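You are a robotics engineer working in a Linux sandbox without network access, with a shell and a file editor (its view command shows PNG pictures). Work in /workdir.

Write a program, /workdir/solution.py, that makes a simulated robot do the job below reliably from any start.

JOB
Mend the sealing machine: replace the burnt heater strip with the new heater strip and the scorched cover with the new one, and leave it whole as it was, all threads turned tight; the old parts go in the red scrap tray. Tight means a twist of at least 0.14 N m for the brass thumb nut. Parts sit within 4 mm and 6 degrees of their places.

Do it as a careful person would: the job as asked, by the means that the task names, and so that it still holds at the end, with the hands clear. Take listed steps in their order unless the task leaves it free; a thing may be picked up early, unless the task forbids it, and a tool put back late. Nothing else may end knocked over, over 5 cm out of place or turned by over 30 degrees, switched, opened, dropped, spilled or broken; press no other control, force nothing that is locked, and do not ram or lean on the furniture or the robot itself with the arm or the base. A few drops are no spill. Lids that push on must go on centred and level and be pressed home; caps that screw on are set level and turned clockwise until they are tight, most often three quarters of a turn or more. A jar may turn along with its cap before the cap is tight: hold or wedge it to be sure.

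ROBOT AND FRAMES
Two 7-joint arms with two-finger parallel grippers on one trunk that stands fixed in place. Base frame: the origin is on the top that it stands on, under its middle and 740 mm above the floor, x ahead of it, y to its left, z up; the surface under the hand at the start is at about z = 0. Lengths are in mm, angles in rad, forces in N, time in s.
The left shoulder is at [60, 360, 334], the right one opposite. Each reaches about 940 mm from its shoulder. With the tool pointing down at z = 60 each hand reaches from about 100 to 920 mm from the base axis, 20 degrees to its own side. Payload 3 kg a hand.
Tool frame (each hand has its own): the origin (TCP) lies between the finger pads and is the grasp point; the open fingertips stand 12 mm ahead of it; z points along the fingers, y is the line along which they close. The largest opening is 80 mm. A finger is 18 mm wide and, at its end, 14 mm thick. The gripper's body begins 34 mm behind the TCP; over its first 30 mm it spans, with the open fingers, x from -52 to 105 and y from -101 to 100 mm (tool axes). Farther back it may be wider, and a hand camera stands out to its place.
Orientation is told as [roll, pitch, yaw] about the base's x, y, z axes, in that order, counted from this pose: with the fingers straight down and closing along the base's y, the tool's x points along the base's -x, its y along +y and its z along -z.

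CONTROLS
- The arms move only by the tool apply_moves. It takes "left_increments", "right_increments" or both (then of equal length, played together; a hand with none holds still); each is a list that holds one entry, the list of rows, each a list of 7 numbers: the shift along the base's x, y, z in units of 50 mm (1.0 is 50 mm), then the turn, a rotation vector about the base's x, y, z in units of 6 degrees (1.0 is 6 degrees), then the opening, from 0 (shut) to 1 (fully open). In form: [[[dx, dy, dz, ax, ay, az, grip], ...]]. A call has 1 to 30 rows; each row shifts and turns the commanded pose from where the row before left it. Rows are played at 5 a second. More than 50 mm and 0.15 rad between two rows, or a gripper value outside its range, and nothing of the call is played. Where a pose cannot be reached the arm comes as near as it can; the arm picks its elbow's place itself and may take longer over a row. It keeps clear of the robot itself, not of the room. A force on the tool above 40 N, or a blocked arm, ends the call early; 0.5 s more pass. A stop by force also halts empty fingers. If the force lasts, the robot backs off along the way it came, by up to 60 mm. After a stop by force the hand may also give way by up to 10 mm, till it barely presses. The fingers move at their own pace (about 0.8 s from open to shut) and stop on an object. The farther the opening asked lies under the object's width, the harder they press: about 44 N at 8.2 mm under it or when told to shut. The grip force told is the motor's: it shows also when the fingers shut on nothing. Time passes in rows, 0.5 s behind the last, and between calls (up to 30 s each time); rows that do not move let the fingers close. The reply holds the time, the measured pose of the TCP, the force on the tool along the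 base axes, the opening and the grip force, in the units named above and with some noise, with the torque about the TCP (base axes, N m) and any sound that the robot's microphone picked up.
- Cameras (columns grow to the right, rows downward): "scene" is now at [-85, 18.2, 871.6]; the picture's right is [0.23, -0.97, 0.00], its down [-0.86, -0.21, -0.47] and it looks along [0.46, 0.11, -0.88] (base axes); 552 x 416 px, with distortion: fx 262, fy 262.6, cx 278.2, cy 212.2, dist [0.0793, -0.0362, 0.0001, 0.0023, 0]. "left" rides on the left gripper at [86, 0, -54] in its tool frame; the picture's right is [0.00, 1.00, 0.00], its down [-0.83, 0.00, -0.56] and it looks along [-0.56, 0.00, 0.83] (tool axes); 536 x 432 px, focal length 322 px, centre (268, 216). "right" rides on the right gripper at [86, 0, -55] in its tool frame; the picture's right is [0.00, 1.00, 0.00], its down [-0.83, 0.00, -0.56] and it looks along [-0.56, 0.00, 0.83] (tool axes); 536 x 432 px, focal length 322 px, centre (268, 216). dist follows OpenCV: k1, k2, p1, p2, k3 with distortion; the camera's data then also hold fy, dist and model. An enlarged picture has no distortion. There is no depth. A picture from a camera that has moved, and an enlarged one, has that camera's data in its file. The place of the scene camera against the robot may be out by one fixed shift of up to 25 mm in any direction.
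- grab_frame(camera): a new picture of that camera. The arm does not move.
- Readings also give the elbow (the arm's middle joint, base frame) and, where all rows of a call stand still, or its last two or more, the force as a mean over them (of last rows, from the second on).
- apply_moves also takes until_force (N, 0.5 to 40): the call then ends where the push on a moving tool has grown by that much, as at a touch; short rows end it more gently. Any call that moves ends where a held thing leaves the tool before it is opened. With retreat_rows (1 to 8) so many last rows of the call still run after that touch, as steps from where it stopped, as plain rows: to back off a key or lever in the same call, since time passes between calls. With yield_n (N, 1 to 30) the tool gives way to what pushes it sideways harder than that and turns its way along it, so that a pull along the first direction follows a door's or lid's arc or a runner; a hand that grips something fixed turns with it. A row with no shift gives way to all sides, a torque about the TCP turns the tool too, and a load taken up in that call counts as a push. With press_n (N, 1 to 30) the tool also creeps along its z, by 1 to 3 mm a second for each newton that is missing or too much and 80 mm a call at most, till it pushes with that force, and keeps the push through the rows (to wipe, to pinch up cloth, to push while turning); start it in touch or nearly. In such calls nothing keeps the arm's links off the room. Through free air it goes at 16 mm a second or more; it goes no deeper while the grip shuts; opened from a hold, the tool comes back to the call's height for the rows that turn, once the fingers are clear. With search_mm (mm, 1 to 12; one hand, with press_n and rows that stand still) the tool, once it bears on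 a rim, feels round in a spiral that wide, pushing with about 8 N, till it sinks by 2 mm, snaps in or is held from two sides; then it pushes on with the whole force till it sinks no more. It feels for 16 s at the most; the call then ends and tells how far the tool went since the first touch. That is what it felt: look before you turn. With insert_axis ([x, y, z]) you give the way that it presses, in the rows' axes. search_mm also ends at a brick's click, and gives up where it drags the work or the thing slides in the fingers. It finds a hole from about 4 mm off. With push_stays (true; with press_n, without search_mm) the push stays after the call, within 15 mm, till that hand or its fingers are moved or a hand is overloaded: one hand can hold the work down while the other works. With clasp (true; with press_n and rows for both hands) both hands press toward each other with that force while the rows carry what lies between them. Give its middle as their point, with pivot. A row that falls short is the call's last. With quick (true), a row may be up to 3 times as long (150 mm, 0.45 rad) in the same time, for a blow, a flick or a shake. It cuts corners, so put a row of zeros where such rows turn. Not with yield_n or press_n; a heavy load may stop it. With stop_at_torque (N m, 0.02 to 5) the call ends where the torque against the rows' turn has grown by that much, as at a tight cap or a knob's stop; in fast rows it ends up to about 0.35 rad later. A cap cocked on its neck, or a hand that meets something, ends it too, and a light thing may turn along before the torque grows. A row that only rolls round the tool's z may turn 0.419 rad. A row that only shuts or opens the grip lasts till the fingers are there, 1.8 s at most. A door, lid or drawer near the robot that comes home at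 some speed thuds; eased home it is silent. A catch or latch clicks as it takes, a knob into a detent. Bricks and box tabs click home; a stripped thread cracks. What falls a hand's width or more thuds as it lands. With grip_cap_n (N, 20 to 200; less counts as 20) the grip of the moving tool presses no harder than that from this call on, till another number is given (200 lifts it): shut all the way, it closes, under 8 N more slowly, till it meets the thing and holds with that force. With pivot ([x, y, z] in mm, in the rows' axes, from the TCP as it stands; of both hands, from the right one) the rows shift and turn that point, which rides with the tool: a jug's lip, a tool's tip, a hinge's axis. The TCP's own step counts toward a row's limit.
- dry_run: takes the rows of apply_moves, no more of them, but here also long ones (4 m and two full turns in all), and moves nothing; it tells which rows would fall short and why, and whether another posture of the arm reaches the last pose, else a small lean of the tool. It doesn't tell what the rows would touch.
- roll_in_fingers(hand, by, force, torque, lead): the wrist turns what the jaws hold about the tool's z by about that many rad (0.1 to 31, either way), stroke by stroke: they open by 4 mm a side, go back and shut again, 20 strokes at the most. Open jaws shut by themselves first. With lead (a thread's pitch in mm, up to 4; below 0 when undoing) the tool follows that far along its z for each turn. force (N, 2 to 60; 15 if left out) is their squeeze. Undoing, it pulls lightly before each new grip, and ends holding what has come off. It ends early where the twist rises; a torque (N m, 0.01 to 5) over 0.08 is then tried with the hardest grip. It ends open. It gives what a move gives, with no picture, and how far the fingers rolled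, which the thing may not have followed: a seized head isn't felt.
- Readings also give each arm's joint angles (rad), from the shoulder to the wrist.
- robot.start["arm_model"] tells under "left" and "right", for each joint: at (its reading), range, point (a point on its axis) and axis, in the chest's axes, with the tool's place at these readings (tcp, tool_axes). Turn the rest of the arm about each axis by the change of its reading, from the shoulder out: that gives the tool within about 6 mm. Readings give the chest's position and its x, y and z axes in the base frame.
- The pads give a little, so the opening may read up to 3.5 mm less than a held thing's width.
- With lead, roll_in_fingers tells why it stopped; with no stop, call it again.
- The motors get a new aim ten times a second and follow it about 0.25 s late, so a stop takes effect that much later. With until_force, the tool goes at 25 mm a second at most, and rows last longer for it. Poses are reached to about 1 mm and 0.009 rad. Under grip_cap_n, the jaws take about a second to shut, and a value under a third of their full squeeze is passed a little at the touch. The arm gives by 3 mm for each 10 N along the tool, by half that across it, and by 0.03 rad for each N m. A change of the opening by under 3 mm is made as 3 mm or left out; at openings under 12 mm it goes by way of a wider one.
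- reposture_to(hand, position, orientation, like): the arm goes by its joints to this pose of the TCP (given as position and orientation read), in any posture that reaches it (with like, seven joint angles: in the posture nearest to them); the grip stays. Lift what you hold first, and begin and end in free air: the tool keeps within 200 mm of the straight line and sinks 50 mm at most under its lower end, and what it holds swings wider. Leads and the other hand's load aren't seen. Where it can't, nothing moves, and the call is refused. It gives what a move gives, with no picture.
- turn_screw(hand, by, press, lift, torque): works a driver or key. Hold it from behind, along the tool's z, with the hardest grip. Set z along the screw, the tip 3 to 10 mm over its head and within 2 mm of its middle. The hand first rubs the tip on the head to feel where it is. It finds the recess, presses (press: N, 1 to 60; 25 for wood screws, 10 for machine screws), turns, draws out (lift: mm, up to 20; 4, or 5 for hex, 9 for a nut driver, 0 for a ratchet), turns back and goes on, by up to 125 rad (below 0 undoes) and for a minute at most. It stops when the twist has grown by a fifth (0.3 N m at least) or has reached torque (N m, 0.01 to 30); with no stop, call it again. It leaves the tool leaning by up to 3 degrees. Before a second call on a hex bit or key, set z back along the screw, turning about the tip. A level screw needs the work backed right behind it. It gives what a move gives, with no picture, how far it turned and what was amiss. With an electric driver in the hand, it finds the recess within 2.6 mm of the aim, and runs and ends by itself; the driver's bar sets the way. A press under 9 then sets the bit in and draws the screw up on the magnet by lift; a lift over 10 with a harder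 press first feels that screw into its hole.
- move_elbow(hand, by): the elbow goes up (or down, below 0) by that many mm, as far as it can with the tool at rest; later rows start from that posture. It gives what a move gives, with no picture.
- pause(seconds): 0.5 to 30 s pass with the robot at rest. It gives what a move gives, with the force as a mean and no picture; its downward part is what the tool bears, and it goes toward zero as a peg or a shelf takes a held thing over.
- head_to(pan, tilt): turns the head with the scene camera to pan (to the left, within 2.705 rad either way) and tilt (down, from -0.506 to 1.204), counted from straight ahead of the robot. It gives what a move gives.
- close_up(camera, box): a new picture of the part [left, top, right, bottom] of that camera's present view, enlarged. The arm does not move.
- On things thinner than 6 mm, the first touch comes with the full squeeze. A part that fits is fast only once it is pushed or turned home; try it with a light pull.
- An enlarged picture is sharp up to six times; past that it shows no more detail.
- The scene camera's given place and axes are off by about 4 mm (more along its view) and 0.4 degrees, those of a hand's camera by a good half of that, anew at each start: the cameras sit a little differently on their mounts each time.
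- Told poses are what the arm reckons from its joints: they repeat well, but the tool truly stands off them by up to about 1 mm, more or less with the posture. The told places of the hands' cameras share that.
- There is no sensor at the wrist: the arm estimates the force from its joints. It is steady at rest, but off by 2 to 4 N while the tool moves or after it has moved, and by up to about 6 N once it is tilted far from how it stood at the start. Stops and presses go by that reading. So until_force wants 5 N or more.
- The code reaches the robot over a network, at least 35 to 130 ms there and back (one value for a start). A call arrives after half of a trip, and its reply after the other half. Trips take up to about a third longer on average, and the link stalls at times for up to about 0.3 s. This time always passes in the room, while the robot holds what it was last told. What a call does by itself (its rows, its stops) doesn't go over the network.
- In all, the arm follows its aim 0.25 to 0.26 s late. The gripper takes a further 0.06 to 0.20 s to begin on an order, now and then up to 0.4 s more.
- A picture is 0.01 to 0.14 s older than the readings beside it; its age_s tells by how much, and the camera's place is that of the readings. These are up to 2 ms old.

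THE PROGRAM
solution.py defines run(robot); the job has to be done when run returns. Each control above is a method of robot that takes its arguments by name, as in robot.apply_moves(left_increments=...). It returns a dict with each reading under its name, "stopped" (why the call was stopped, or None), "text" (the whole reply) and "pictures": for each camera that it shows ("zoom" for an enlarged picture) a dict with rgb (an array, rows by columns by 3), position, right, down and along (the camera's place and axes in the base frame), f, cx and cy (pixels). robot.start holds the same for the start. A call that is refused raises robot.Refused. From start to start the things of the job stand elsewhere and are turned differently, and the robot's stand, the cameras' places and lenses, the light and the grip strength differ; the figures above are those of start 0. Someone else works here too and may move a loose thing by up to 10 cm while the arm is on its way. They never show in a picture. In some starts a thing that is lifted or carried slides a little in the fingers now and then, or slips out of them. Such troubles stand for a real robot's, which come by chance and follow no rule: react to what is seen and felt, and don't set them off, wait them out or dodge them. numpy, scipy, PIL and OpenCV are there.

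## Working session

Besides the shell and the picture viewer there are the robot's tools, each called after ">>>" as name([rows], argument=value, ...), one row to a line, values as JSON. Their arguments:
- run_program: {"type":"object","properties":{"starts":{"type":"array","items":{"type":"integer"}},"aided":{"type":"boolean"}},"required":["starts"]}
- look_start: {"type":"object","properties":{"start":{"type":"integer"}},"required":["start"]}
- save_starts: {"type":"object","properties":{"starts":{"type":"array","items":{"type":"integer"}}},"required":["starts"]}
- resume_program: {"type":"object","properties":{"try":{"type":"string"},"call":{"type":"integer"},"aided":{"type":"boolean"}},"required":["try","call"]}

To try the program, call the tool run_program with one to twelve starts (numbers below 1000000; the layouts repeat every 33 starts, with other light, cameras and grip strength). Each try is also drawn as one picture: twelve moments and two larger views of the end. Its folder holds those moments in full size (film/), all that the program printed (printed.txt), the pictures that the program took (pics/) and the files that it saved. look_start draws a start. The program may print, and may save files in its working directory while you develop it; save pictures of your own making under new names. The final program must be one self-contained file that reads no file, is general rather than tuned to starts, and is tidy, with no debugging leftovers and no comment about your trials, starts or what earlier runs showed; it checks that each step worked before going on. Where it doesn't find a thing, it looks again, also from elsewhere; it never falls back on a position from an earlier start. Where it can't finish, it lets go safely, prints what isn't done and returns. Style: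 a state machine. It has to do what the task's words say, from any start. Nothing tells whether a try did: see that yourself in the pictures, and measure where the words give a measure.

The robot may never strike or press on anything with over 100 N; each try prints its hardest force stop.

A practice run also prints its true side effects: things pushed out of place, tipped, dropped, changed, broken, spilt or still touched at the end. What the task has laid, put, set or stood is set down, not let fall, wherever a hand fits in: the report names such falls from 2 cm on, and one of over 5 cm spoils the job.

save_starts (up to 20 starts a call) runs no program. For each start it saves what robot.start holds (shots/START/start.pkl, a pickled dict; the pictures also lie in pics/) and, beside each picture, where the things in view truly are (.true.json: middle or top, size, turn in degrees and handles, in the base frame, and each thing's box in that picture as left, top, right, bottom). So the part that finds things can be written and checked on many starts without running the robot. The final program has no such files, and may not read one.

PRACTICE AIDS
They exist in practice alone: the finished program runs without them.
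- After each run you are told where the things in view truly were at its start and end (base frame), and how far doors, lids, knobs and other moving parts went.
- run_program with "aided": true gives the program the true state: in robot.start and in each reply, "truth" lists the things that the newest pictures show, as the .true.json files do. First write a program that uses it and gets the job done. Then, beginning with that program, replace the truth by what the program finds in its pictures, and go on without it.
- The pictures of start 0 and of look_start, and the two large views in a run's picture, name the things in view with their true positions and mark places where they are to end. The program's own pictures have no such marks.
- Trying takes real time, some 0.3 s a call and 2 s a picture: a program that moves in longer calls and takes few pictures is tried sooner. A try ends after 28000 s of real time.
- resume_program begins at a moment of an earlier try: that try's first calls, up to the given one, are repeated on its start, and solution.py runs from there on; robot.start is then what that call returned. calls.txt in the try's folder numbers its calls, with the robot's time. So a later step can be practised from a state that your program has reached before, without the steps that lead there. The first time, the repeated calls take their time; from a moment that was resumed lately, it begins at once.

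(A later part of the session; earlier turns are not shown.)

>>> run_program(starts=[0,3,24,14], aided=true)

```text
start 0: the program ran to its end; ended at 397 s after 278 calls; force stops 0; side effects: new heater is still touched; picture: runs/015_start0/film.png
truly, at the start (base frame, mm): bar sealer middle [286.0, 144.0, 44.0], turned -87.0 degrees; new heater strip middle [255.0, 448.0, 21.0], turned -3.0 degrees; new cover middle [258.0, 510.0, 15.0], turned -3.0 degrees; clip frame middle [261.0, 142.0, 66.0], turned -87.0 degrees; brass thumb nut middle [253.0, 270.0, 74.0], turned -87.0 degrees; brass thumb nut middle [268.0, 14.0, 74.0], turned -87.0 degrees; burnt heater strip middle [261.0, 142.0, 65.0], turned -87.0 degrees; scorched cover middle [261.0, 142.0, 61.0], turned -87.0 degrees; red scrap tray top [281.0, -158.0, 6.0], turned -92.0 degrees; sealer leaflet middle [543.0, 155.0, 133.0], turned -87.0 degrees; bar sealer arm middle [382.0, 149.0, 122.0], turned to 135.0 degrees (shut 0.0, open 135.0); spares tray middle [256.0, 484.0, 9.0], turned -93.0 degrees
truly, at the end (base frame, mm): bar sealer middle [286.0, 143.0, 44.0], turned -87.0 degrees; new heater strip middle [261.0, 143.0, 88.0], turned -87.0 degrees; new cover middle [258.0, 510.0, 15.0], turned -3.0 degrees; clip frame middle [466.0, -370.0, 12.0], turned -180.0 degrees; brass thumb nut middle [320.0, 20.0, 59.0], turned 72.0 degrees; burnt heater strip middle [280.0, -183.0, 9.0], turned 178.0 degrees; scorched cover middle [281.0, -129.0, 15.0], turned 178.0 degrees; red scrap tray top [281.0, -158.0, 6.0], turned -92.0 degrees; bar sealer arm middle [383.0, 149.0, 122.0], turned to 135.0 degrees (shut 0.0, open 135.0); sealer leaflet middle [543.0, 155.0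, 133.0], turned -87.0 degrees; spares tray middle [256.0, 484.0, 9.0], turned -93.0 degrees; red scrap tray middle [281.0, -158.0, 12.0], turned -92.0 degrees
truly, parts that move: bar sealer arm turns from 0 (shut) to 135 (open) degrees: 135 at the start, 135 to 135 on the way, 135 at the end

start 3: the program crashed; ended at 240 s after 171 calls; force stops 0; side effects: none; picture: runs/015_start3/film.png
truly, at the start (base frame, mm): bar sealer middle [236.0, 151.0, 44.0], turned -87.0 degrees; new heater strip middle [295.0, 435.0, 21.0], turned -6.0 degrees; new cover middle [302.0, 496.0, 15.0], turned -6.0 degrees; clip frame middle [212.0, 149.0, 66.0], turned -87.0 degrees; brass thumb nut middle [204.0, 277.0, 74.0], turned -87.0 degrees; brass thumb nut middle [219.0, 21.0, 74.0], turned -87.0 degrees; burnt heater strip middle [212.0, 149.0, 65.0], turned -87.0 degrees; scorched cover middle [212.0, 149.0, 61.0], turned -87.0 degrees; red scrap tray top [372.0, -163.0, 6.0], turned -95.0 degrees; sealer leaflet middle [519.0, 156.0, 133.0], turned -90.0 degrees; spares tray middle [299.0, 471.0, 9.0], turned -96.0 degrees; bar sealer arm middle [333.0, 156.0, 122.0], turned to 135.0 degrees (shut 0.0, open 135.0)
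truly, at the end (base frame, mm): bar sealer middle [236.0, 150.0, 44.0], turned -87.0 degrees; new heater strip middle [295.0, 435.0, 21.0], turned -6.0 degrees; new cover middle [302.0, 496.0, 15.0], turned -6.0 degrees; clip frame middle [466.0, -369.0, 12.0], turned 180.0 degrees; brass thumb nut middle [204.0, 277.0, 74.0], turned -87.0 degrees; brass thumb nut middle [270.0, 27.0, 59.0], turned 72.0 degrees; burnt heater strip middle [211.0, 149.0, 65.0], turned -87.0 degrees; scorched cover middle [374.0, -133.0, 15.0], turned 175.0 degrees; bar sealer arm middle [333.0, 156.0, 122.0], turned to 135.0 degrees (shut 0.0, open 135.0); spares tray middle [299.0, 471.0, 9.0], turned -96.0 degrees; sealer leaflet middle [519.0, 156.0, 133.0], turned -90.0 degrees; red scrap tray middle [372.0, -163.0, 12.0], turned -95.0 degrees
truly, parts that move: bar sealer arm turns from 0 (shut) to 135 (open) degrees: 135 at the start, 135 to 135 on the way, 135 at the end
Traceback (most recent call last):
  File "solution.py", line 169, in run
    h.go(a,C+Z(130),Rn,g=0.4); h.go(a,n+Z(120),Rn); h.snap(a,'n%d'%k); fine(h,a,n+Z(82),Rn)
                                                                       ~~~~^^^^^^^^^^^^^^^^
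  File "solution.py", line 100, in fine
    h.go(a,P+[0,0,up],R); h.go(a,P,R,n=1)
                          ~~~~^^^^^^^^^^^
  File "solution.py", line 24, in go
    rep=s.upd(s.r.apply_moves(**{h+'_increments':[rows[:30]]},**kw)); rows=rows[30:]
              ~~~~~~~~~~~~~~~^^^^^^^^^^^^^^^^^^^^^^^^^^^^^^^^^^^^^^
Refused: row 1 steps farther than a row can; nothing moved

start 24: the program ran to its end; ended at 400 s after 295 calls; force stops 11, the hardest at 54 N; side effects: scrap tray was pushed out of place; new heater is still touched; bar sealer arm is still touched; picture: runs/015_start24/film.png
truly, at the start (base frame, mm): bar sealer middle [225.0, 91.0, 44.0], turned -90.0 degrees; new heater strip middle [309.0, 404.0, 21.0], turned -2.0 degrees; new cover middle [312.0, 466.0, 15.0], turned -2.0 degrees; clip frame middle [200.0, 91.0, 66.0], turned -90.0 degrees; brass thumb nut middle [201.0, 219.0, 74.0], turned -90.0 degrees; brass thumb nut middle [200.0, -37.0, 74.0], turned -90.0 degrees; burnt heater strip middle [200.0, 91.0, 65.0], turned -90.0 degrees; scorched cover middle [200.0, 91.0, 61.0], turned -90.0 degrees; red scrap tray top [289.0, -214.0, 6.0], turned -90.0 degrees; sealer leaflet middle [455.0, 102.0, 133.0], turned -92.0 degrees; bar sealer arm middle [322.0, 91.0, 122.0], turned to 135.0 degrees (shut 0.0, open 135.0); spares tray middle [311.0, 440.0, 9.0], turned -92.0 degrees; red scrap tray middle [289.0, -214.0, 12.0], turned -90.0 degrees
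truly, at the end (base frame, mm): bar sealer middle [213.0, 88.0, 44.0], turned -91.0 degrees; new heater strip middle [200.0, 88.0, 111.0], turned -91.0 degrees; new cover middle [312.0, 466.0, 15.0], turned -2.0 degrees; clip frame middle [466.0, -386.0, 12.0], turned -172.0 degrees; brass thumb nut middle [190.0, 216.0, 74.0], turned -92.0 degrees; brass thumb nut middle [243.0, -38.0, 59.0], turned 67.0 degrees; burnt heater strip middle [188.0, 88.0, 65.0], turned -91.0 degrees; scorched cover middle [290.0, -232.0, 15.0], turned 171.0 degrees; red scrap tray top [284.0, -265.0, 6.0], turned -101.0 degrees; bar sealer arm middle [198.0, 88.0, 88.0], turned to -0.0 degrees (shut 0.0, open 135.0); sealer leaflet middle [386.0, -95.0, 74.0], turned -85.0 degrees; spares tray middle [311.0, 440.0, 9.0], turned -92.0 degrees; red scrap tray middle [284.0, -265.0, 12.0], turned -101.0 degrees
truly, parts that move: bar sealer arm turns from 0 (shut) to 135 (open) degrees: 135 at the start, -0 to 135 on the way, -0 at the end

start 14: the program crashed; ended at 236 s after 175 calls; force stops 0; side effects: none; picture: runs/015_start14/film.png
truly, at the start (base frame, mm): bar sealer middle [274.0, 140.0, 44.0], turned -91.0 degrees; new heater strip middle [326.0, 426.0, 21.0], turned 0.0 degrees; new cover middle [268.0, 482.0, 15.0], turned -176.0 degrees; clip frame middle [249.0, 140.0, 66.0], turned -91.0 degrees; brass thumb nut middle [251.0, 268.0, 74.0], turned -91.0 degrees; brass thumb nut middle [247.0, 12.0, 74.0], turned -91.0 degrees; burnt heater strip middle [249.0, 140.0, 65.0], turned -91.0 degrees; scorched cover middle [249.0, 140.0, 61.0], turned -91.0 degrees; red scrap tray top [248.0, -145.0, 6.0], turned -102.0 degrees; sealer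 leaflet middle [547.0, 156.0, 133.0], turned -93.0 degrees; bar sealer arm middle [371.0, 138.0, 122.0], turned to 135.0 degrees (shut 0.0, open 135.0); spares tray middle [326.0, 462.0, 9.0], turned -90.0 degrees
truly, at the end (base frame, mm): bar sealer middle [274.0, 139.0, 44.0], turned -91.0 degrees; new heater strip middle [326.0, 426.0, 21.0], turned 0.0 degrees; new cover middle [268.0, 482.0, 15.0], turned -176.0 degrees; clip frame middle [465.0, -369.0, 12.0], turned 180.0 degrees; brass thumb nut middle [251.0, 268.0, 74.0], turned -91.0 degrees; brass thumb nut middle [299.0, 13.0, 59.0], turned 67.0 degrees; burnt heater strip middle [249.0, 140.0, 65.0], turned -91.0 degrees; scorched cover middle [256.0, -115.0, 15.0], turned 168.0 degrees; red scrap tray top [248.0, -145.0, 6.0], turned -102.0 degrees; bar sealer arm middle [371.0, 138.0, 122.0], turned to 135.0 degrees (shut 0.0, open 135.0); spares tray middle [326.0, 462.0, 9.0], turned -90.0 degrees; sealer leaflet middle [547.0, 156.0, 133.0], turned -93.0 degrees; red scrap tray middle [248.0, -145.0, 12.0], turned -102.0 degrees
truly, parts that move: bar sealer arm turns from 0 (shut) to 135 (open) degrees: 135 at the start, 135 to 135 on the way, 135 at the end
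Traceback (most recent call last):
  File "solution.py", line 169, in run
    h.go(a,C+Z(130),Rn,g=0.4); h.go(a,n+Z(120),Rn); h.snap(a,'n%d'%k); fine(h,a,n+Z(82),Rn)
                                                                       ~~~~^^^^^^^^^^^^^^^^
  File "solution.py", line 100, in fine
    h.go(a,P+[0,0,up],R); h.go(a,P,R,n=1)
                          ~~~~^^^^^^^^^^^
  File "solution.py", line 24, in go
    rep=s.upd(s.r.apply_moves(**{h+'_increments':[rows[:30]]},**kw)); rows=rows[30:]
              ~~~~~~~~~~~~~~~^^^^^^^^^^^^^^^^^^^^^^^^^^^^^^^^^^^^^^
Refused: row 1 steps farther than a row can; nothing moved
```

```bash
cd /workdir; ls; ls tools runs; cat tools/lib.py
```

```text
pics
runs
shots
solution.py
start0
tools
runs:
002_start1
004_start0
005_start0
006_start0
007_start0
008_start0
009_start0
010_start0
011_start0
011_start1
011_start24
012_start0
013_start0
013_start24
013_start3
014_start30
015_start0
015_start14
015_start24
015_start3

tools:
e1.py
e10.py
e11.py
e12.py
e2.py
e3.py
e4.py
e5.py
e6.py
e7.py
e8.py
e9.py
lib.py
meas.py
mk.sh
mont.py
ortho.py
tab.py
import numpy as np, cv2, json, pickle
from scipy.spatial.transform import Rotation as Rot
R0=np.diag([-1.,1.,-1.])
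def rot_of(rpy): return Rot.from_euler('xyz',rpy).as_matrix()@R0
def rpy_of(R): return Rot.from_matrix(R@R0.T).as_euler('xyz')
class H:
    def __init__(s,robot):
        s.r=robot; s.last=robot.start; s.grip={h:robot.start[h+'_width']/80 if robot.start[h+'_grasp_force']<5 else 0 for h in('left','right')}; s.n=0; s.cmd={h:(s.pos(h),s.rot(h)) for h in('left','right')}; s.grip={h:min(1,v) for h,v in s.grip.items()}
    def upd(s,rep):
        if 'left_position' in rep: s.last=rep
        return rep
    def pos(s,h): return np.array(s.last[h+'_position'],float)
    def rot(s,h): return rot_of(s.last[h+'_orientation'])
    def rows(s,h,p,R=None,g=None,step=40,astep=0.14,n=None):
        p0,R_0=s.cmd[h]; s.cmd[h]=(np.array(p,float),R if R is not None else R_0)
        d=np.array(p,float)-p0
        rv=Rot.from_matrix(R@R_0.T).as_rotvec() if R is not None else np.zeros(3)
        n=n or max(1,int(np.ceil(max(np.linalg.norm(d)/step,np.linalg.norm(rv)/astep))))
        if g is not None: s.grip[h]=g
        return [list(d/n/50)+list(rv/n/np.radians(6))+[s.grip[h]] for _ in range(n)]
    def go(s,h,p,R=None,g=None,step=40,astep=0.14,n=None,**kw):
        rows=s.rows(h,p,R,g,step,astep,n)
        while rows:
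            rep=s.upd(s.r.apply_moves(**{h+'_increments':[rows[:30]]},**kw)); rows=rows[30:]
            if rep['stopped'] or any('out of reach' in k for k in rep): s.sync(h); break
        s.show(h,rep)
        return rep
    def sync(s,h): s.cmd[h]=(s.pos(h),s.rot(h))
    def show(s,h,rep,tag=''):
        print(tag,h,'t',rep['time_s'],'p',rep[h+'_position'],'o',rep[h+'_orientation'],'F',rep[h+'_contact_force'],'T',rep[h+'_torque'],'w',rep[h+'_width'],'gf',rep[h+'_grasp_force'],'stop',rep['stopped'], {k:v for k,v in rep.items() if k not in s.r.start and k!='truth' and 'joints allow' not in k and 'stops so' not in k and 'stopped in' not in k})
    def save(s,pic,name):
        cv2.imwrite(name+'.png',pic['rgb'][:,:,::-1])
        json.dump({k:(np.asarray(v).tolist()) for k,v in pic.items() if k!='rgb'},open(name+'.json','w'))
    def snap(s,cam,name=None,box=None):
        if box is None: pic=s.r.grab_frame(camera=cam)['pictures'][cam]
        else: pic=s.r.close_up(camera=cam,box=[int(b) for b in box])['pictures']['zoom']
        if name: s.save(pic,name)
        return pic
def Rz(a): return Rot.from_euler('z',a,degrees=True).as_matrix()
def Ry(a): return Rot.from_euler('y',a,degrees=True).as_matrix()
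def Rx(a): return Rot.from_euler('x',a,degrees=True).as_matrix()
def thing(rep,name): return [t for t in rep['truth'] if t['name']==name]
CAM=np.array([86.,0,-54]); ALONG=np.array([-0.5626,0,0.8267])
def proj(pic,P):
    d=np.atleast_2d(P)-np.asarray(pic['position'])
    z=d@np.asarray(pic['along']); x=d@np.asarray(pic['right'])/z; y=d@np.asarray(pic['down'])/z
    return np.stack([pic['cx']+pic['f']*x,pic['cy']+pic.get('fy',pic['f'])*y],-1)
def aim(target,R,dist):
    return np.array(target,float)-R@ALONG*dist-R@CAM
def zoomat(h,cam,pic,P,mm,name):
    u,v=proj(pic,P)[0]; d=(np.array(P)-pic['position'])@pic['along']; r=max(mm/d*pic['f'],45)
    u=np.clip(u,r,536-r); v=np.clip(v,r*.806,432-r*.806)
    return h.snap(cam,name,[u-r,v-r*.806,u+r,v+r*.806])
import sys
_log=open('log.txt','w')
_print=print
def print(*a):
    _print(*a,file=_log); _log.flush()
def tr(h,name):
    rep=h.r.grab_frame(camera='scene')
    for t in thing(rep,name): print('  truth',name,t['centre'],t['yaw'],t['tilt'],t['foot_top_z'])
def fine(h,a,P,R,up=4):
    P=np.array(P,float); off=np.zeros(3)
    for i in range(3):
        h.go(a,P+off+[0,0,up],R); h.go(a,P+off,R,n=1)
        e=P-h.pos(a)
        if np.abs(e).max()<0.35: break
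        off+=e
    return off
def grip(h,a,g,n=5): return h.go(a,h.cmd[a][0],None,g=g,n=n)
def tail(rep): print(rep['text'][rep['text'].find('head pan'):].replace('\n',' | '))
def dry(h,a,wps):
    p0,R_0=h.cmd[a]; rows=[]
    for p,R in wps:
        p=np.array(p,float); rv=Rot.from_matrix(R@R_0.T).as_rotvec()
        rows.append(list((p-p0)/50)+list(rv/np.radians(6))+[h.grip[a]]); p0,R_0=p,R
    return h.r.dry_run(**{a+'_increments':[rows]})
def roll_rows(h,a,ang,g,step=0.41):
    n=max(1,int(np.ceil(abs(ang)/step))); p,R=h.cmd[a]; z=R[:,2].copy()
    h.cmd[a]=(p,Rot.from_rotvec(z*ang).as_matrix()@R); h.grip[a]=g
    return [[0,0,0]+list(z*ang/n/np.radians(6))+[g]]*n
def still(h,a,g,n=1):
    h.grip[a]=g; return [[0,0,0,0,0,0,g]]*n
def play(h,a,rows,**kw):
    rep=h.upd(h.r.apply_moves(**{a+'_increments':[rows]},**kw))
    if rep['stopped'] or any('out of reach' in k for k in rep): h.sync(a)
    h.show(a,rep); return rep
def j7(h,a): return h.last[a+'_joint angles'][6]
def setdown(h,a,z,R):
    p=h.cmd[a][0]; h.go(a,[p[0],p[1],z+4],R); h.go(a,[p[0],p[1],z-3],R,step=0.6,until_force=6)
def fk(model,q):
    p=np.array(model['tcp'],float); A=np.array(model['tool_axes'],float).T
    for i in range(6,-1,-1):
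        M=Rot.from_rotvec(np.array(model['axis'][i])*(q[i]-model['at'][i])).as_matrix(); c=np.array(model['point'][i])
        p=c+M@(p-c); A=M@A
    return p+[0,0,334],Rot.from_matrix(A).as_matrix()
def fine(h,a,P,R,up=4):
    P=np.array(P,float)
    for i in range(3):
        h.go(a,P+[0,0,up],R); h.go(a,P,R,n=1)
        e=P-h.pos(a); w=Rot.from_matrix(R@h.rot(a).T).as_rotvec()
        if np.abs(e).max()<0.4 and np.abs(w).max()<0.004: break
        h.cmd[a]=(P-e*.8,Rot.from_rotvec(-w*.7).as_matrix()@R)
    return np.zeros(3)
_snap=H.snap
def snap(s,cam,name=None,box=None):
    rep=s.r.grab_frame(camera=cam) if box is None else s.r.close_up(camera=cam,box=[int(b) for b in box])
    pic=rep['pictures'][cam if box is None else 'zoom']
    if 'truth' in rep: s.truth=rep['truth']
    if name:
        q=dict(pic)
        if cam!='scene': q.update(tcp=s.pos(cam),rpy=s.last[cam+'_orientation'],width=s.last[cam+'_width'])
        s.save(q,name); json.dump(getattr(s,'truth',[]),open(name+'.true','w'))
    return pic
H.snap=snap
def free_range(h,a,mid):
    p,R=h.cmd[a]; out=[]
    for sg in(-1,1):
        rows=[[0,0,0,0,0,sg*10/6,h.grip[a]]]*14
        t=h.r.dry_run(**{a+'_increments':[rows]})['text']
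        import re
        m=re.search(r'row (\d+)',t); out.append(140 if 'every' in t else (int(m.group(1))-1)*10)
    return out
```

```bash
cd /workdir; cat tools/e12.py; cat tools/meas.py; cat tools/mont.py; nproc; free -g
```

```text
def run(robot):
    h=H(robot); a='right'
    T=thing(robot.start,'brass thumb nut'); N=sorted([np.array(t['centre']) for t in T],key=lambda p:p[1])
    for n in N: n[2]=0
    C=(N[0]+N[1])/2; u=(N[1]-N[0])/np.linalg.norm(N[1]-N[0]); yaw=np.degrees(np.arctan2(u[1],u[0])); v=np.array([u[1],-u[0],0])
    tray=thing(robot.start,'red scrap tray')[0]; TC=np.array(tray['top']); TC[2]=0; ty=tray['yaw']+90; tv=Rz(ty)@[0,1,0]
    S=thing(robot.start,'new heater strip')[0]; K=thing(robot.start,'new cover')[0]
    Z=lambda z:np.array([0,0,z]); R=Rz(yaw)@R0
    def fingers(a,tag):
        for g,box in((1,[60,225,260,386]),(1,[276,225,476,386]),(0.25,[150,242,386,432]),(1,None)):
            if h.grip[a]!=g: grip(h,a,g,2)
            h.snap(a,'%s_fing%d_%d'%(tag,g*80,box[0] if box else 0),box)
    def view(a,name,T,Rv,d,zs=()):
        h.go(a,aim(T,Rv,d),Rv); h.upd(robot.pause(seconds=.5)); p=h.snap(a,name)
        for k,P in enumerate(zs):
            uv=proj(p,P)[0]
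            if 20<uv[0]<516 and 20<uv[1]<412: zoomat(h,a,p,P,45,name+'_z%d'%k)
    # left: spares and sealer views
    p=h.pos(a); h.go(a,[p[0],p[1],max(p[2],340)]); h.go(a,[400,-250,350])
    l='left'; p=h.pos(l); h.go(l,[p[0],p[1],max(p[2],340)])
    view(l,'Lsp0',[310,460,20],Ry(30)@R0,380); fingers(l,'L')
    view(l,'Lsp1',S['centre'],Rz(S['yaw'])@Ry(30)@R0,260)
    h.go(l,[340,330,300],Rz(-45)@Ry(30)@R0)
    for k,(y,le,d,al) in enumerate([(-90,30,280,0),(-90,30,170,70),(-90,30,170,-90),(-50,25,260,-20),(-130,25,260,-20),(-10,25,280,-40),(-90,10,260,-80),(-90,45,240,0)]):
        view(l,'Lc%d'%k,C+al*u+Z(70),Rz(yaw-90+y)@Ry(le)@R0,d,[N[0]+Z(75),N[1]+Z(75)] if k<3 else [])
    h.go(l,[340,330,330],Rz(-45)@Ry(30)@R0); h.go(l,[450,470,400],R0)
    # right: calibration views
    view(a,'Rs0',[270,40,30],Ry(20)@R0,420); fingers(a,'R')
    for k,(y,le,d,al) in enumerate([(0,20,280,-20),(0,0,230,-60),(45,10,240,-60),(90,10,240,-60),(90,30,170,-100),(135,10,240,-60),(180,15,240,-80),(225,15,240,-80)]):
        view(a,'Rc%d'%k,C+al*u+Z(70),Rz(yaw-90+y)@Ry(le)@R0,d,[N[0]+Z(75)])
    h.go(a,C+Z(200),Rz(150)@R0); h.go(a,C+Z(160),R,g=0.8)
    G=C-15*u
    o=fine(h,a,G+Z(66),R); grip(h,a,0,2); h.snap(a,'f0')
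    h.go(a,G+o+Z(72),R,step=1); h.go(a,G+o+Z(110),R,step=15); h.snap(a,'f1')
    F=np.array([450,-370,0])
    h.go(a,[C[0],-120,110],R); h.go(a,F+Z(80),R0); h.snap(a,'f1b'); setdown(h,a,12,R0); grip(h,a,0.8,2)
    h.go(a,F+Z(100),R0); h.snap(a,'f2'); h.go(a,F+Z(200),Ry(25)@R0); h.snap(a,'f3')
    h.go(a,[C[0],-100,160],R); h.go(a,C+Z(140),R,g=0.5); o=fine(h,a,C+Z(68),R); grip(h,a,0,2); h.snap(a,'c0')
    h.go(a,C+o+Z(80),R,step=2); h.go(a,C+o+Z(110),R)
    R2=Rz(ty)@R0
    h.go(a,[C[0],-60,110],R); h.go(a,TC+30*tv+Z(110),R2); h.snap(a,'c1'); setdown(h,a,22,R2); grip(h,a,0.5,2); h.go(a,TC+30*tv+Z(130),R2)
    h.go(a,[C[0],-60,130],R)
    for k,n in enumerate(N):
        b=np.degrees(np.arctan2(360-n[1],60-n[0])) if k else 115
        Rn=Rz(b)@R0
        h.go(a,C+Z(130),Rn,g=0.4); h.go(a,n+Z(120),Rn); h.snap(a,'n%d'%k); fine(h,a,n+Z(82),Rn)
        lo,hi=free_range(h,a,b); lo=min(lo,95); hi=min(hi,95); st=np.radians((lo+hi-10)//30*30); print('range',lo,hi,st)
        play(h,a,roll_rows(h,a,st/2+np.radians(lo-hi)/2,0.4))
        m=int(np.ceil(43/st))
        for s in range(m):
            rows=still(h,a,0.19)+roll_rows(h,a,-st,0.19)+still(h,a,0.19)
            if s<m-1: rows+=still(h,a,0.36)+roll_rows(h,a,st,0.36)+h.rows(a,h.cmd[a][0]+Z(st*.8/6.28),None,n=1)
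            rep=play(h,a,rows)
        p=h.cmd[a][0]; h.go(a,p+Z(14),None,step=1,until_force=6)
        p=h.cmd[a][0]; h.go(a,p+Z(15),None); h.go(a,h.cmd[a][0],Rn); 
        pic=h.snap(a,'nh%d'%k); zoomat(h,a,pic,h.pos(a)-Z(16),40,'nhz%d'%k)
        Q=C+52*v+(-125+45*k)*u; Rq=Rz(yaw-90)@R0
        h.go(a,C-110*u+Z(115),Rn); h.go(a,C-110*u+Z(115),Rq); h.go(a,Q+Z(110),Rq); setdown(h,a,66,Rq); grip(h,a,0.4,2); h.go(a,Q+Z(115),Rq); h.snap(a,'nt%d'%k); h.go(a,C-110*u+Z(130),Rq)
    h.go(a,C-60*u+Z(130),R,g=0.4); h.go(a,C+Z(130),R); h.snap(a,'t00'); o=fine(h,a,C+Z(74),R); grip(h,a,0,2); h.snap(a,'t0')
    h.go(a,C+o+Z(94),R,step=1.5,until_force=8); h.go(a,C+o+Z(115),R); h.snap(a,'t1')
    h.go(a,[C[0],-80,115],R); h.go(a,TC-25*tv+Z(115),R2); setdown(h,a,18.5,R2); grip(h,a,0.4,2); h.go(a,TC-25*tv+Z(200),R2); h.snap(a,'t2')
    h.go(a,C+Z(260),R0,g=1); h.snap(a,'o2')
    E=C-100*u+Z(62)
    for n,Rv,d in [('front',Ry(-15)@R0,170),('top',Ry(34)@R0,200),('side',Rz(90)@Ry(-20)@R0,190)]:
        h.go(a,aim(E,Rv,d)+Z(50),Rv); h.go(a,aim(E,Rv,d),Rv)
        p=h.snap(a,n); zoomat(h,a,p,E-10*u,50,n+'_z'); h.go(a,aim(E,Rv,d)+Z(80),Rv)
    h.go(a,[400,-250,350],R0)
    # left: pick the strip
    sc=np.array(S['centre']); sc[2]=0; Rs=Rz(S['yaw'])@Ry(30)@R0; G=sc-30*Rz(S['yaw'])@[1,0,0]
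    h.go(l,G+[60,0,200],Rs,g=0.4); h.go(l,G+Z(90),Rs); h.snap(l,'Lp0'); fine(h,l,G+Z(28),Rs); grip(h,l,0,2); h.snap(l,'Lp1')
    h.go(l,G+Z(60),Rs,step=10); h.go(l,G+[50,0,130],Rs); p=h.snap(l,'Lp2'); h.snap(l,'Lp2z',[200,0,336,110])
    Rt=Rz(yaw-180)@Ry(30)@R0
    h.go(l,[C[0]+40,330,170],Rz(-50)@Ry(30)@R0); h.go(l,C+30*u+Z(170),Rt); h.snap(l,'Lp3')
    fine(h,l,C+30*u+Z(110),Rt); h.snap(l,'Lp4'); fine(h,l,C+30*u+Z(95),Rt); h.snap(l,'Lp5'); h.snap(l,'Lp5z',[200,0,336,110])
import json,numpy as np,cv2
def load(n):
    p=json.load(open(n+'.json')); p={k:(np.array(v) if isinstance(v,list) else v) for k,v in p.items()}; p['rgb']=cv2.imread(n+'.png')[:,:,::-1].copy(); return p
def ray(p,u,v):
    d=p['along']+p['right']*(u-p['cx'])/p['f']+p['down']*(v-p['cy'])/p.get('fy',p['f']); return d/np.linalg.norm(d)
def bp(p,u,v,z):
    d=ray(p,u,v); return p['position']+d*(z-p['position'][2])/d[2]
def tri(obs):
    A=np.zeros((3,3));b=np.zeros(3)
    for p,u,v in obs:
        d=ray(p,u,v);M=np.eye(3)-np.outer(d,d);A+=M;b+=M@p['position']
    return np.linalg.solve(A,b)
import sys,cv2,numpy as np
out=sys.argv[1]; nc=int(sys.argv[2]); sc=float(sys.argv[3]); ims=[]
for f in sys.argv[4:]:
    im=cv2.imread(f); im=cv2.resize(im,None,fx=sc,fy=sc,interpolation=cv2.INTER_AREA if sc<1 else cv2.INTER_CUBIC)
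    cv2.putText(im,f.split('/')[-1][:-4],(4,14),0,0.45,(0,255,255),1); ims.append(im)
H=max(i.shape[0] for i in ims);W=max(i.shape[1] for i in ims)
nr=-(-len(ims)//nc); M=np.zeros((nr*H,nc*W,3),np.uint8)
for k,i in enumerate(ims): M[k//nc*H:k//nc*H+i.shape[0],k%nc*W:k%nc*W+i.shape[1]]=i
cv2.imwrite(out,M)
2
               total        used        free      shared  buff/cache   available
Mem:               3           0           3           0           0           3
Swap:              0           0           0
```

```bash
cd /workdir; ls runs/015_start0 | head -200 | tr '\n' ' '; echo; tail -12 runs/015_start3/log.txt | cut -c1-420; echo; grep -n "stop [^N]" runs/015_start24/log.txt | cut -c1-330 | head -20
```

```text
L_fing20_150.json L_fing20_150.png L_fing20_150.true L_fing80_0.json L_fing80_0.png L_fing80_0.true L_fing80_276.json L_fing80_276.png L_fing80_276.true L_fing80_60.json L_fing80_60.png L_fing80_60.true Lc0.json Lc0.png Lc0.true Lc0_z0.json Lc0_z0.png Lc0_z0.true Lc0_z1.json Lc0_z1.png Lc0_z1.true Lc1.json Lc1.png Lc1.true Lc1_z1.json Lc1_z1.png Lc1_z1.true Lc2.json Lc2.png Lc2.true Lc2_z0.json Lc2_z0.png Lc2_z0.true Lc3.json Lc3.png Lc3.true Lc4.json Lc4.png Lc4.true Lc5.json Lc5.png Lc5.true Lc6.json Lc6.png Lc6.true Lc7.json Lc7.png Lc7.true Lp0.json Lp0.png Lp0.true Lp1.json Lp1.png Lp1.true Lp2.json Lp2.png Lp2.true Lp2z.json Lp2z.png Lp2z.true Lp3.json Lp3.png Lp3.true Lp4.json Lp4.png Lp4.true Lp5.json Lp5.png Lp5.true Lp5z.json Lp5z.png Lp5z.true Lsp0.json Lsp0.png Lsp0.true Lsp1.json Lsp1.png Lsp1.true R_fing20_150.json R_fing20_150.png R_fing20_150.true R_fing80_0.json R_fing80_0.png R_fing80_0.true R_fing80_276.json R_fing80_276.png R_fing80_276.true R_fing80_60.json R_fing80_60.png R_fing80_60.true Rc0.json Rc0.png Rc0.true Rc0_z0.json Rc0_z0.png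 Rc0_z0.true Rc1.json Rc1.png Rc1.true Rc1_z0.json Rc1_z0.png Rc1_z0.true Rc2.json Rc2.png Rc2.true Rc2_z0.json Rc2_z0.png Rc2_z0.true Rc3.json Rc3.png Rc3.true Rc3_z0.json Rc3_z0.png Rc3_z0.true Rc4.json Rc4.png Rc4.true Rc4_z0.json Rc4_z0.png Rc4_z0.true Rc5.json Rc5.png Rc5.true Rc5_z0.json Rc5_z0.png Rc5_z0.true Rc6.json Rc6.png Rc6.true Rc6_z0.json Rc6_z0.png Rc6_z0.true Rc7.json Rc7.png Rc7.true Rc7_z0.json Rc7_z0.png Rc7_z0.true Rs0.json Rs0.png Rs0.true c0.json c0.png c0.true c1.json c1.png c1.true calls.txt f0.json f0.png f0.true f1.json f1.png f1.true f1b.json f1b.png f1b.true f2.json f2.png f2.true f3.json f3.png f3.true film film.png front.json front.png front.true front_z.json front_z.png front_z.true log.txt n0.json n0.png n0.true n1.json n1.png n1.true nh0.json nh0.png nh0.true nh1.json nh1.png nh1.true nhz0.json nhz0.png nhz0.true nhz1.json nhz1.png nhz1.true nt0.json nt0.png nt0.true nt1.json nt1.png nt1.true o2.json o2.png o2.true pics 
 right t 221.0 p [218.9, 21.0, 116.3] o [0.003, 0.0, 2.014] F [-1.8, -0.9, -0.9] T [-0.09, -0.04, -0.04] w 19.8 gf 29.6 stop None {}
 right t 222.0 p [218.2, 38.9, 114.5] o [0.004, 0.002, 2.005] F [-0.5, -2.0, -0.7] T [0.17, 0.09, 0.0] w 19.8 gf 29.2 stop None {}
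 right t 225.4 p [217.8, 39.7, 114.6] o [0.003, -0.004, 0.064] F [-1.6, 0.6, -1.5] T [-0.1, 0.06, 0.02] w 19.8 gf 29.4 stop None {}
 right t 226.4 p [270.5, 27.4, 109.9] o [0.004, 0.0, 0.065] F [-2.5, -1.0, -1.0] T [-0.14, -0.03, -0.02] w 19.8 gf 28.9 stop None {}
 right t 227.2 p [270.4, 27.6, 69.6] o [0.004, -0.002, 0.065] F [0.1, 0.3, 1.7] T [-0.18, 0.08, -0.02] w 19.8 gf 29.4 stop None {}
 right t 229.3 p [270.1, 27.6, 66.9] o [0.002, -0.002, 0.065] F [-0.7, 0.7, 3.1] T [-0.28, 0.08, -0.01] w 19.8 gf 28.5 stop stopped in row 7 (right hand): the force on the tool changed by as much as was asked; the commanded pose now lies on the row's line, as far along as the tool got {}
 right t 230.5 p [270.1, 27.7, 66.9] o [0.002, -0.002, 0.065] F [-0.5, 1.2, 2.5] T [-0.3, 0.07, -0.01] w 31.7 gf 0.1 stop None {'left_mean force': [-0.51, -1.15, 0.02], 'right_mean force': [-0.43, 1.04, 2.5]}
 right t 231.5 p [271.0, 26.8, 114.8] o [0.004, 0.0, 0.054] F [1.0, -2.6, -2.5] T [0.04, 0.29, 0.01] w 31.7 gf 0.2 stop None {}
 right t 232.6 p [218.3, 38.5, 129.3] o [0.002, -0.003, 0.054] F [-0.4, -0.8, -0.2] T [0.04, 0.16, -0.07] w 31.7 gf 0.0 stop None {}
 right t 237.0 p [213.0, 149.2, 130.1] o [0.004, 0.003, 2.613] F [-1.2, -2.7, 0.7] T [0.19, -0.06, 0.0] w 31.7 gf 0.1 stop None {}
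 right t 238.7 p [209.4, 202.8, 125.8] o [0.005, 0.003, 2.609] F [-1.0, -0.7, -1.3] T [-0.18, 0.01, -0.05] w 31.7 gf 0.0 stop None {'right hand out of reach, approached as far as the arm can': 'row 2 (row 2: the arm would meet the other arm; short by 11.0 mm and 0.0 rad)'}
 right t 239.7 p [209.2, 203.5, 124.6] o [0.002, 0.004, 2.609] F [-1.1, -1.3, -1.7] T [-0.11, -0.02, -0.03] w 31.7 gf 0.0 stop None {'right hand out of reach, approached as far as the arm can': 'row 1 (row 1: the arm would meet the other arm; short by 27.0 mm and 0.0 rad)'}

40: right t 93.9 p [449.7, -369.7, 14.1] o [0.0, -0.007, 0.002] F [-0.9, 1.5, -0.8] T [-0.15, 0.0, 0.17] w 45.2 gf 34.9 stop stopped in row 7 (right hand): the force on the tool changed by as much as was asked; the commanded pose now lies on the row's line, as far along as the tool got {}
58: right t 118.9 p [288.8, -184.1, 22.3] o [0.0, -0.001, 0.002] F [-0.8, -0.2, -0.4] T [-0.07, -0.13, 0.01] w 20.4 gf 35.6 stop stopped in row 8 (right hand): the force on the tool changed by as much as was asked; the commanded pose now lies on the row's line, as far along as the tool got {}
93: right t 216.8 p [252.4, -34.4, 67.4] o [-0.003, 0.002, -0.002] F [-0.2, -1.8, -0.7] T [0.22, 0.0, 0.12] w 19.9 gf 21.3 stop stopped in row 6 (right hand): the force on the tool changed by as much as was asked; the commanded pose now lies on the row's line, as far along as the tool got {}
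142: right t 305.3 p [252.4, 11.7, 64.4] o [0.0, 0.002, -0.002] F [-0.6, 0.5, -0.7] T [-0.03, -0.07, 0.16] w 15.0 gf 0.1 stop stopped in row 11 (right hand): the force on the tool passed its limit at 40 N (the readings are from after the stop); the commanded pose is now the measured one {}
155: right t 320.2 p [200.0, 91.1, 76.2] o [0.0, -0.002, 1.567] F [-1.6, -0.3, -4.0] T [0.1, -0.09, 0.0] w 12.8 gf 36.3 stop stopped in row 5 (right hand): the force on the tool changed by as much as was asked; the commanded pose now lies on the row's line, as far along as the tool got {}
156: right t 321.0 p [201.0, 91.0, 115.8] o [0.0, 0.0, 1.567] F [0.8, 0.5, -1.7] T [-0.22, 0.08, 0.1] w 0.0 gf 28.2 stop stopped in row 1 (right hand): the held thing left the tool; the commanded pose is now the measured one {}
187: left t 389.7 p [202.1, 121.3, 121.2] o [-0.007, 0.531, -1.578] F [-0.1, 0.0, 1.8] T [-0.3, 0.0, 0.04] w 12.9 gf 36.0 stop stopped in row 2 (left hand): the force on the tool passed its limit at 40 N (the readings are from after the stop); the commanded pose is now the measured one {}
188: left t 390.7 p [201.9, 120.9, 121.1] o [-0.002, 0.529, -1.578] F [-0.3, -1.0, 4.6] T [-0.08, 0.09, 0.04] w 12.9 gf 35.6 stop stopped in row 1 (left hand): the force on the tool passed its limit at 46 N (the readings are from after the stop); the commanded pose is now the measured one {}
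190: left t 392.5 p [202.0, 120.6, 120.9] o [-0.011, 0.532, -1.583] F [-0.3, -0.9, 5.9] T [-0.05, 0.05, 0.13] w 12.9 gf 35.5 stop stopped in row 1 (left hand): the force on the tool passed its limit at 40 N (the readings are from after the stop); the commanded pose is now the measured one {}
192: left t 394.3 p [202.1, 120.2, 120.9] o [-0.01, 0.529, -1.583] F [-0.1, -1.1, 6.5] T [-0.04, 0.05, 0.11] w 12.9 gf 36.0 stop stopped in row 1 (left hand): the force on the tool passed its limit at 40 N (the readings are from after the stop); the commanded pose is now the measured one {}
193: left t 395.2 p [202.0, 120.2, 120.8] o [-0.017, 0.531, -1.586] F [-0.5, -0.7, 5.7] T [0.0, 0.08, 0.09] w 12.9 gf 36.3 stop stopped in row 1 (left hand): the force on the tool passed its limit at 40 N (the readings are from after the stop); the commanded pose is now the measured one {}
194: left t 396.1 p [201.9, 119.9, 121.1] o [-0.026, 0.532, -1.59] F [0.0, -1.0, 8.0] T [0.0, 0.11, 0.07] w 12.9 gf 36.2 stop stopped in row 1 (left hand): the force on the tool passed its limit at 54 N (the readings are from after the stop); the commanded pose is now the measured one {}
195: left t 396.9 p [201.9, 119.9, 121.0] o [-0.032, 0.531, -1.593] F [0.1, -1.2, 5.5] T [0.07, 0.07, 0.09] w 12.9 gf 36.2 stop stopped in row 1 (left hand): the force on the tool passed its limit at 42 N (the readings are from after the stop); the commanded pose is now the measured one {}
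196: left t 397.8 p [201.8, 119.6, 121.0] o [-0.032, 0.536, -1.594] F [-0.5, -1.7, 5.0] T [0.1, 0.02, -0.01] w 12.9 gf 35.6 stop stopped in row 1 (left hand): the force on the tool passed its limit at 44 N (the readings are from after the stop); the commanded pose is now the measured one {}
197: left t 398.7 p [201.8, 119.4, 121.0] o [-0.035, 0.532, -1.597] F [-0.3, -2.0, 5.4] T [0.1, -0.01, -0.04] w 12.9 gf 36.1 stop stopped in row 1 (left hand): the force on the tool passed its limit at 46 N (the readings are from after the stop); the commanded pose is now the measured one {}
198: left t 399.5 p [201.7, 119.1, 121.1] o [-0.033, 0.532, -1.599] F [-0.4, -1.7, 5.2] T [0.09, -0.05, -0.04] w 12.9 gf 35.5 stop stopped in row 1 (left hand): the force on the tool passed its limit at 48 N (the readings are from after the stop); the commanded pose is now the measured one {}
```

```bash
cd /workdir; R=runs/015_start0; python tools/mont.py pics/m.png 4 0.75 $R/Lsp0.png $R/Lsp1.png $R/Lc0.png $R/Lc1.png $R/Lc2.png $R/Lc3.png $R/Lc4.png $R/Lc5.png $R/Lc6.png $R/Lc7.png $R/Rs0.png $R/Rc0.png
```

```text
(no output)
```

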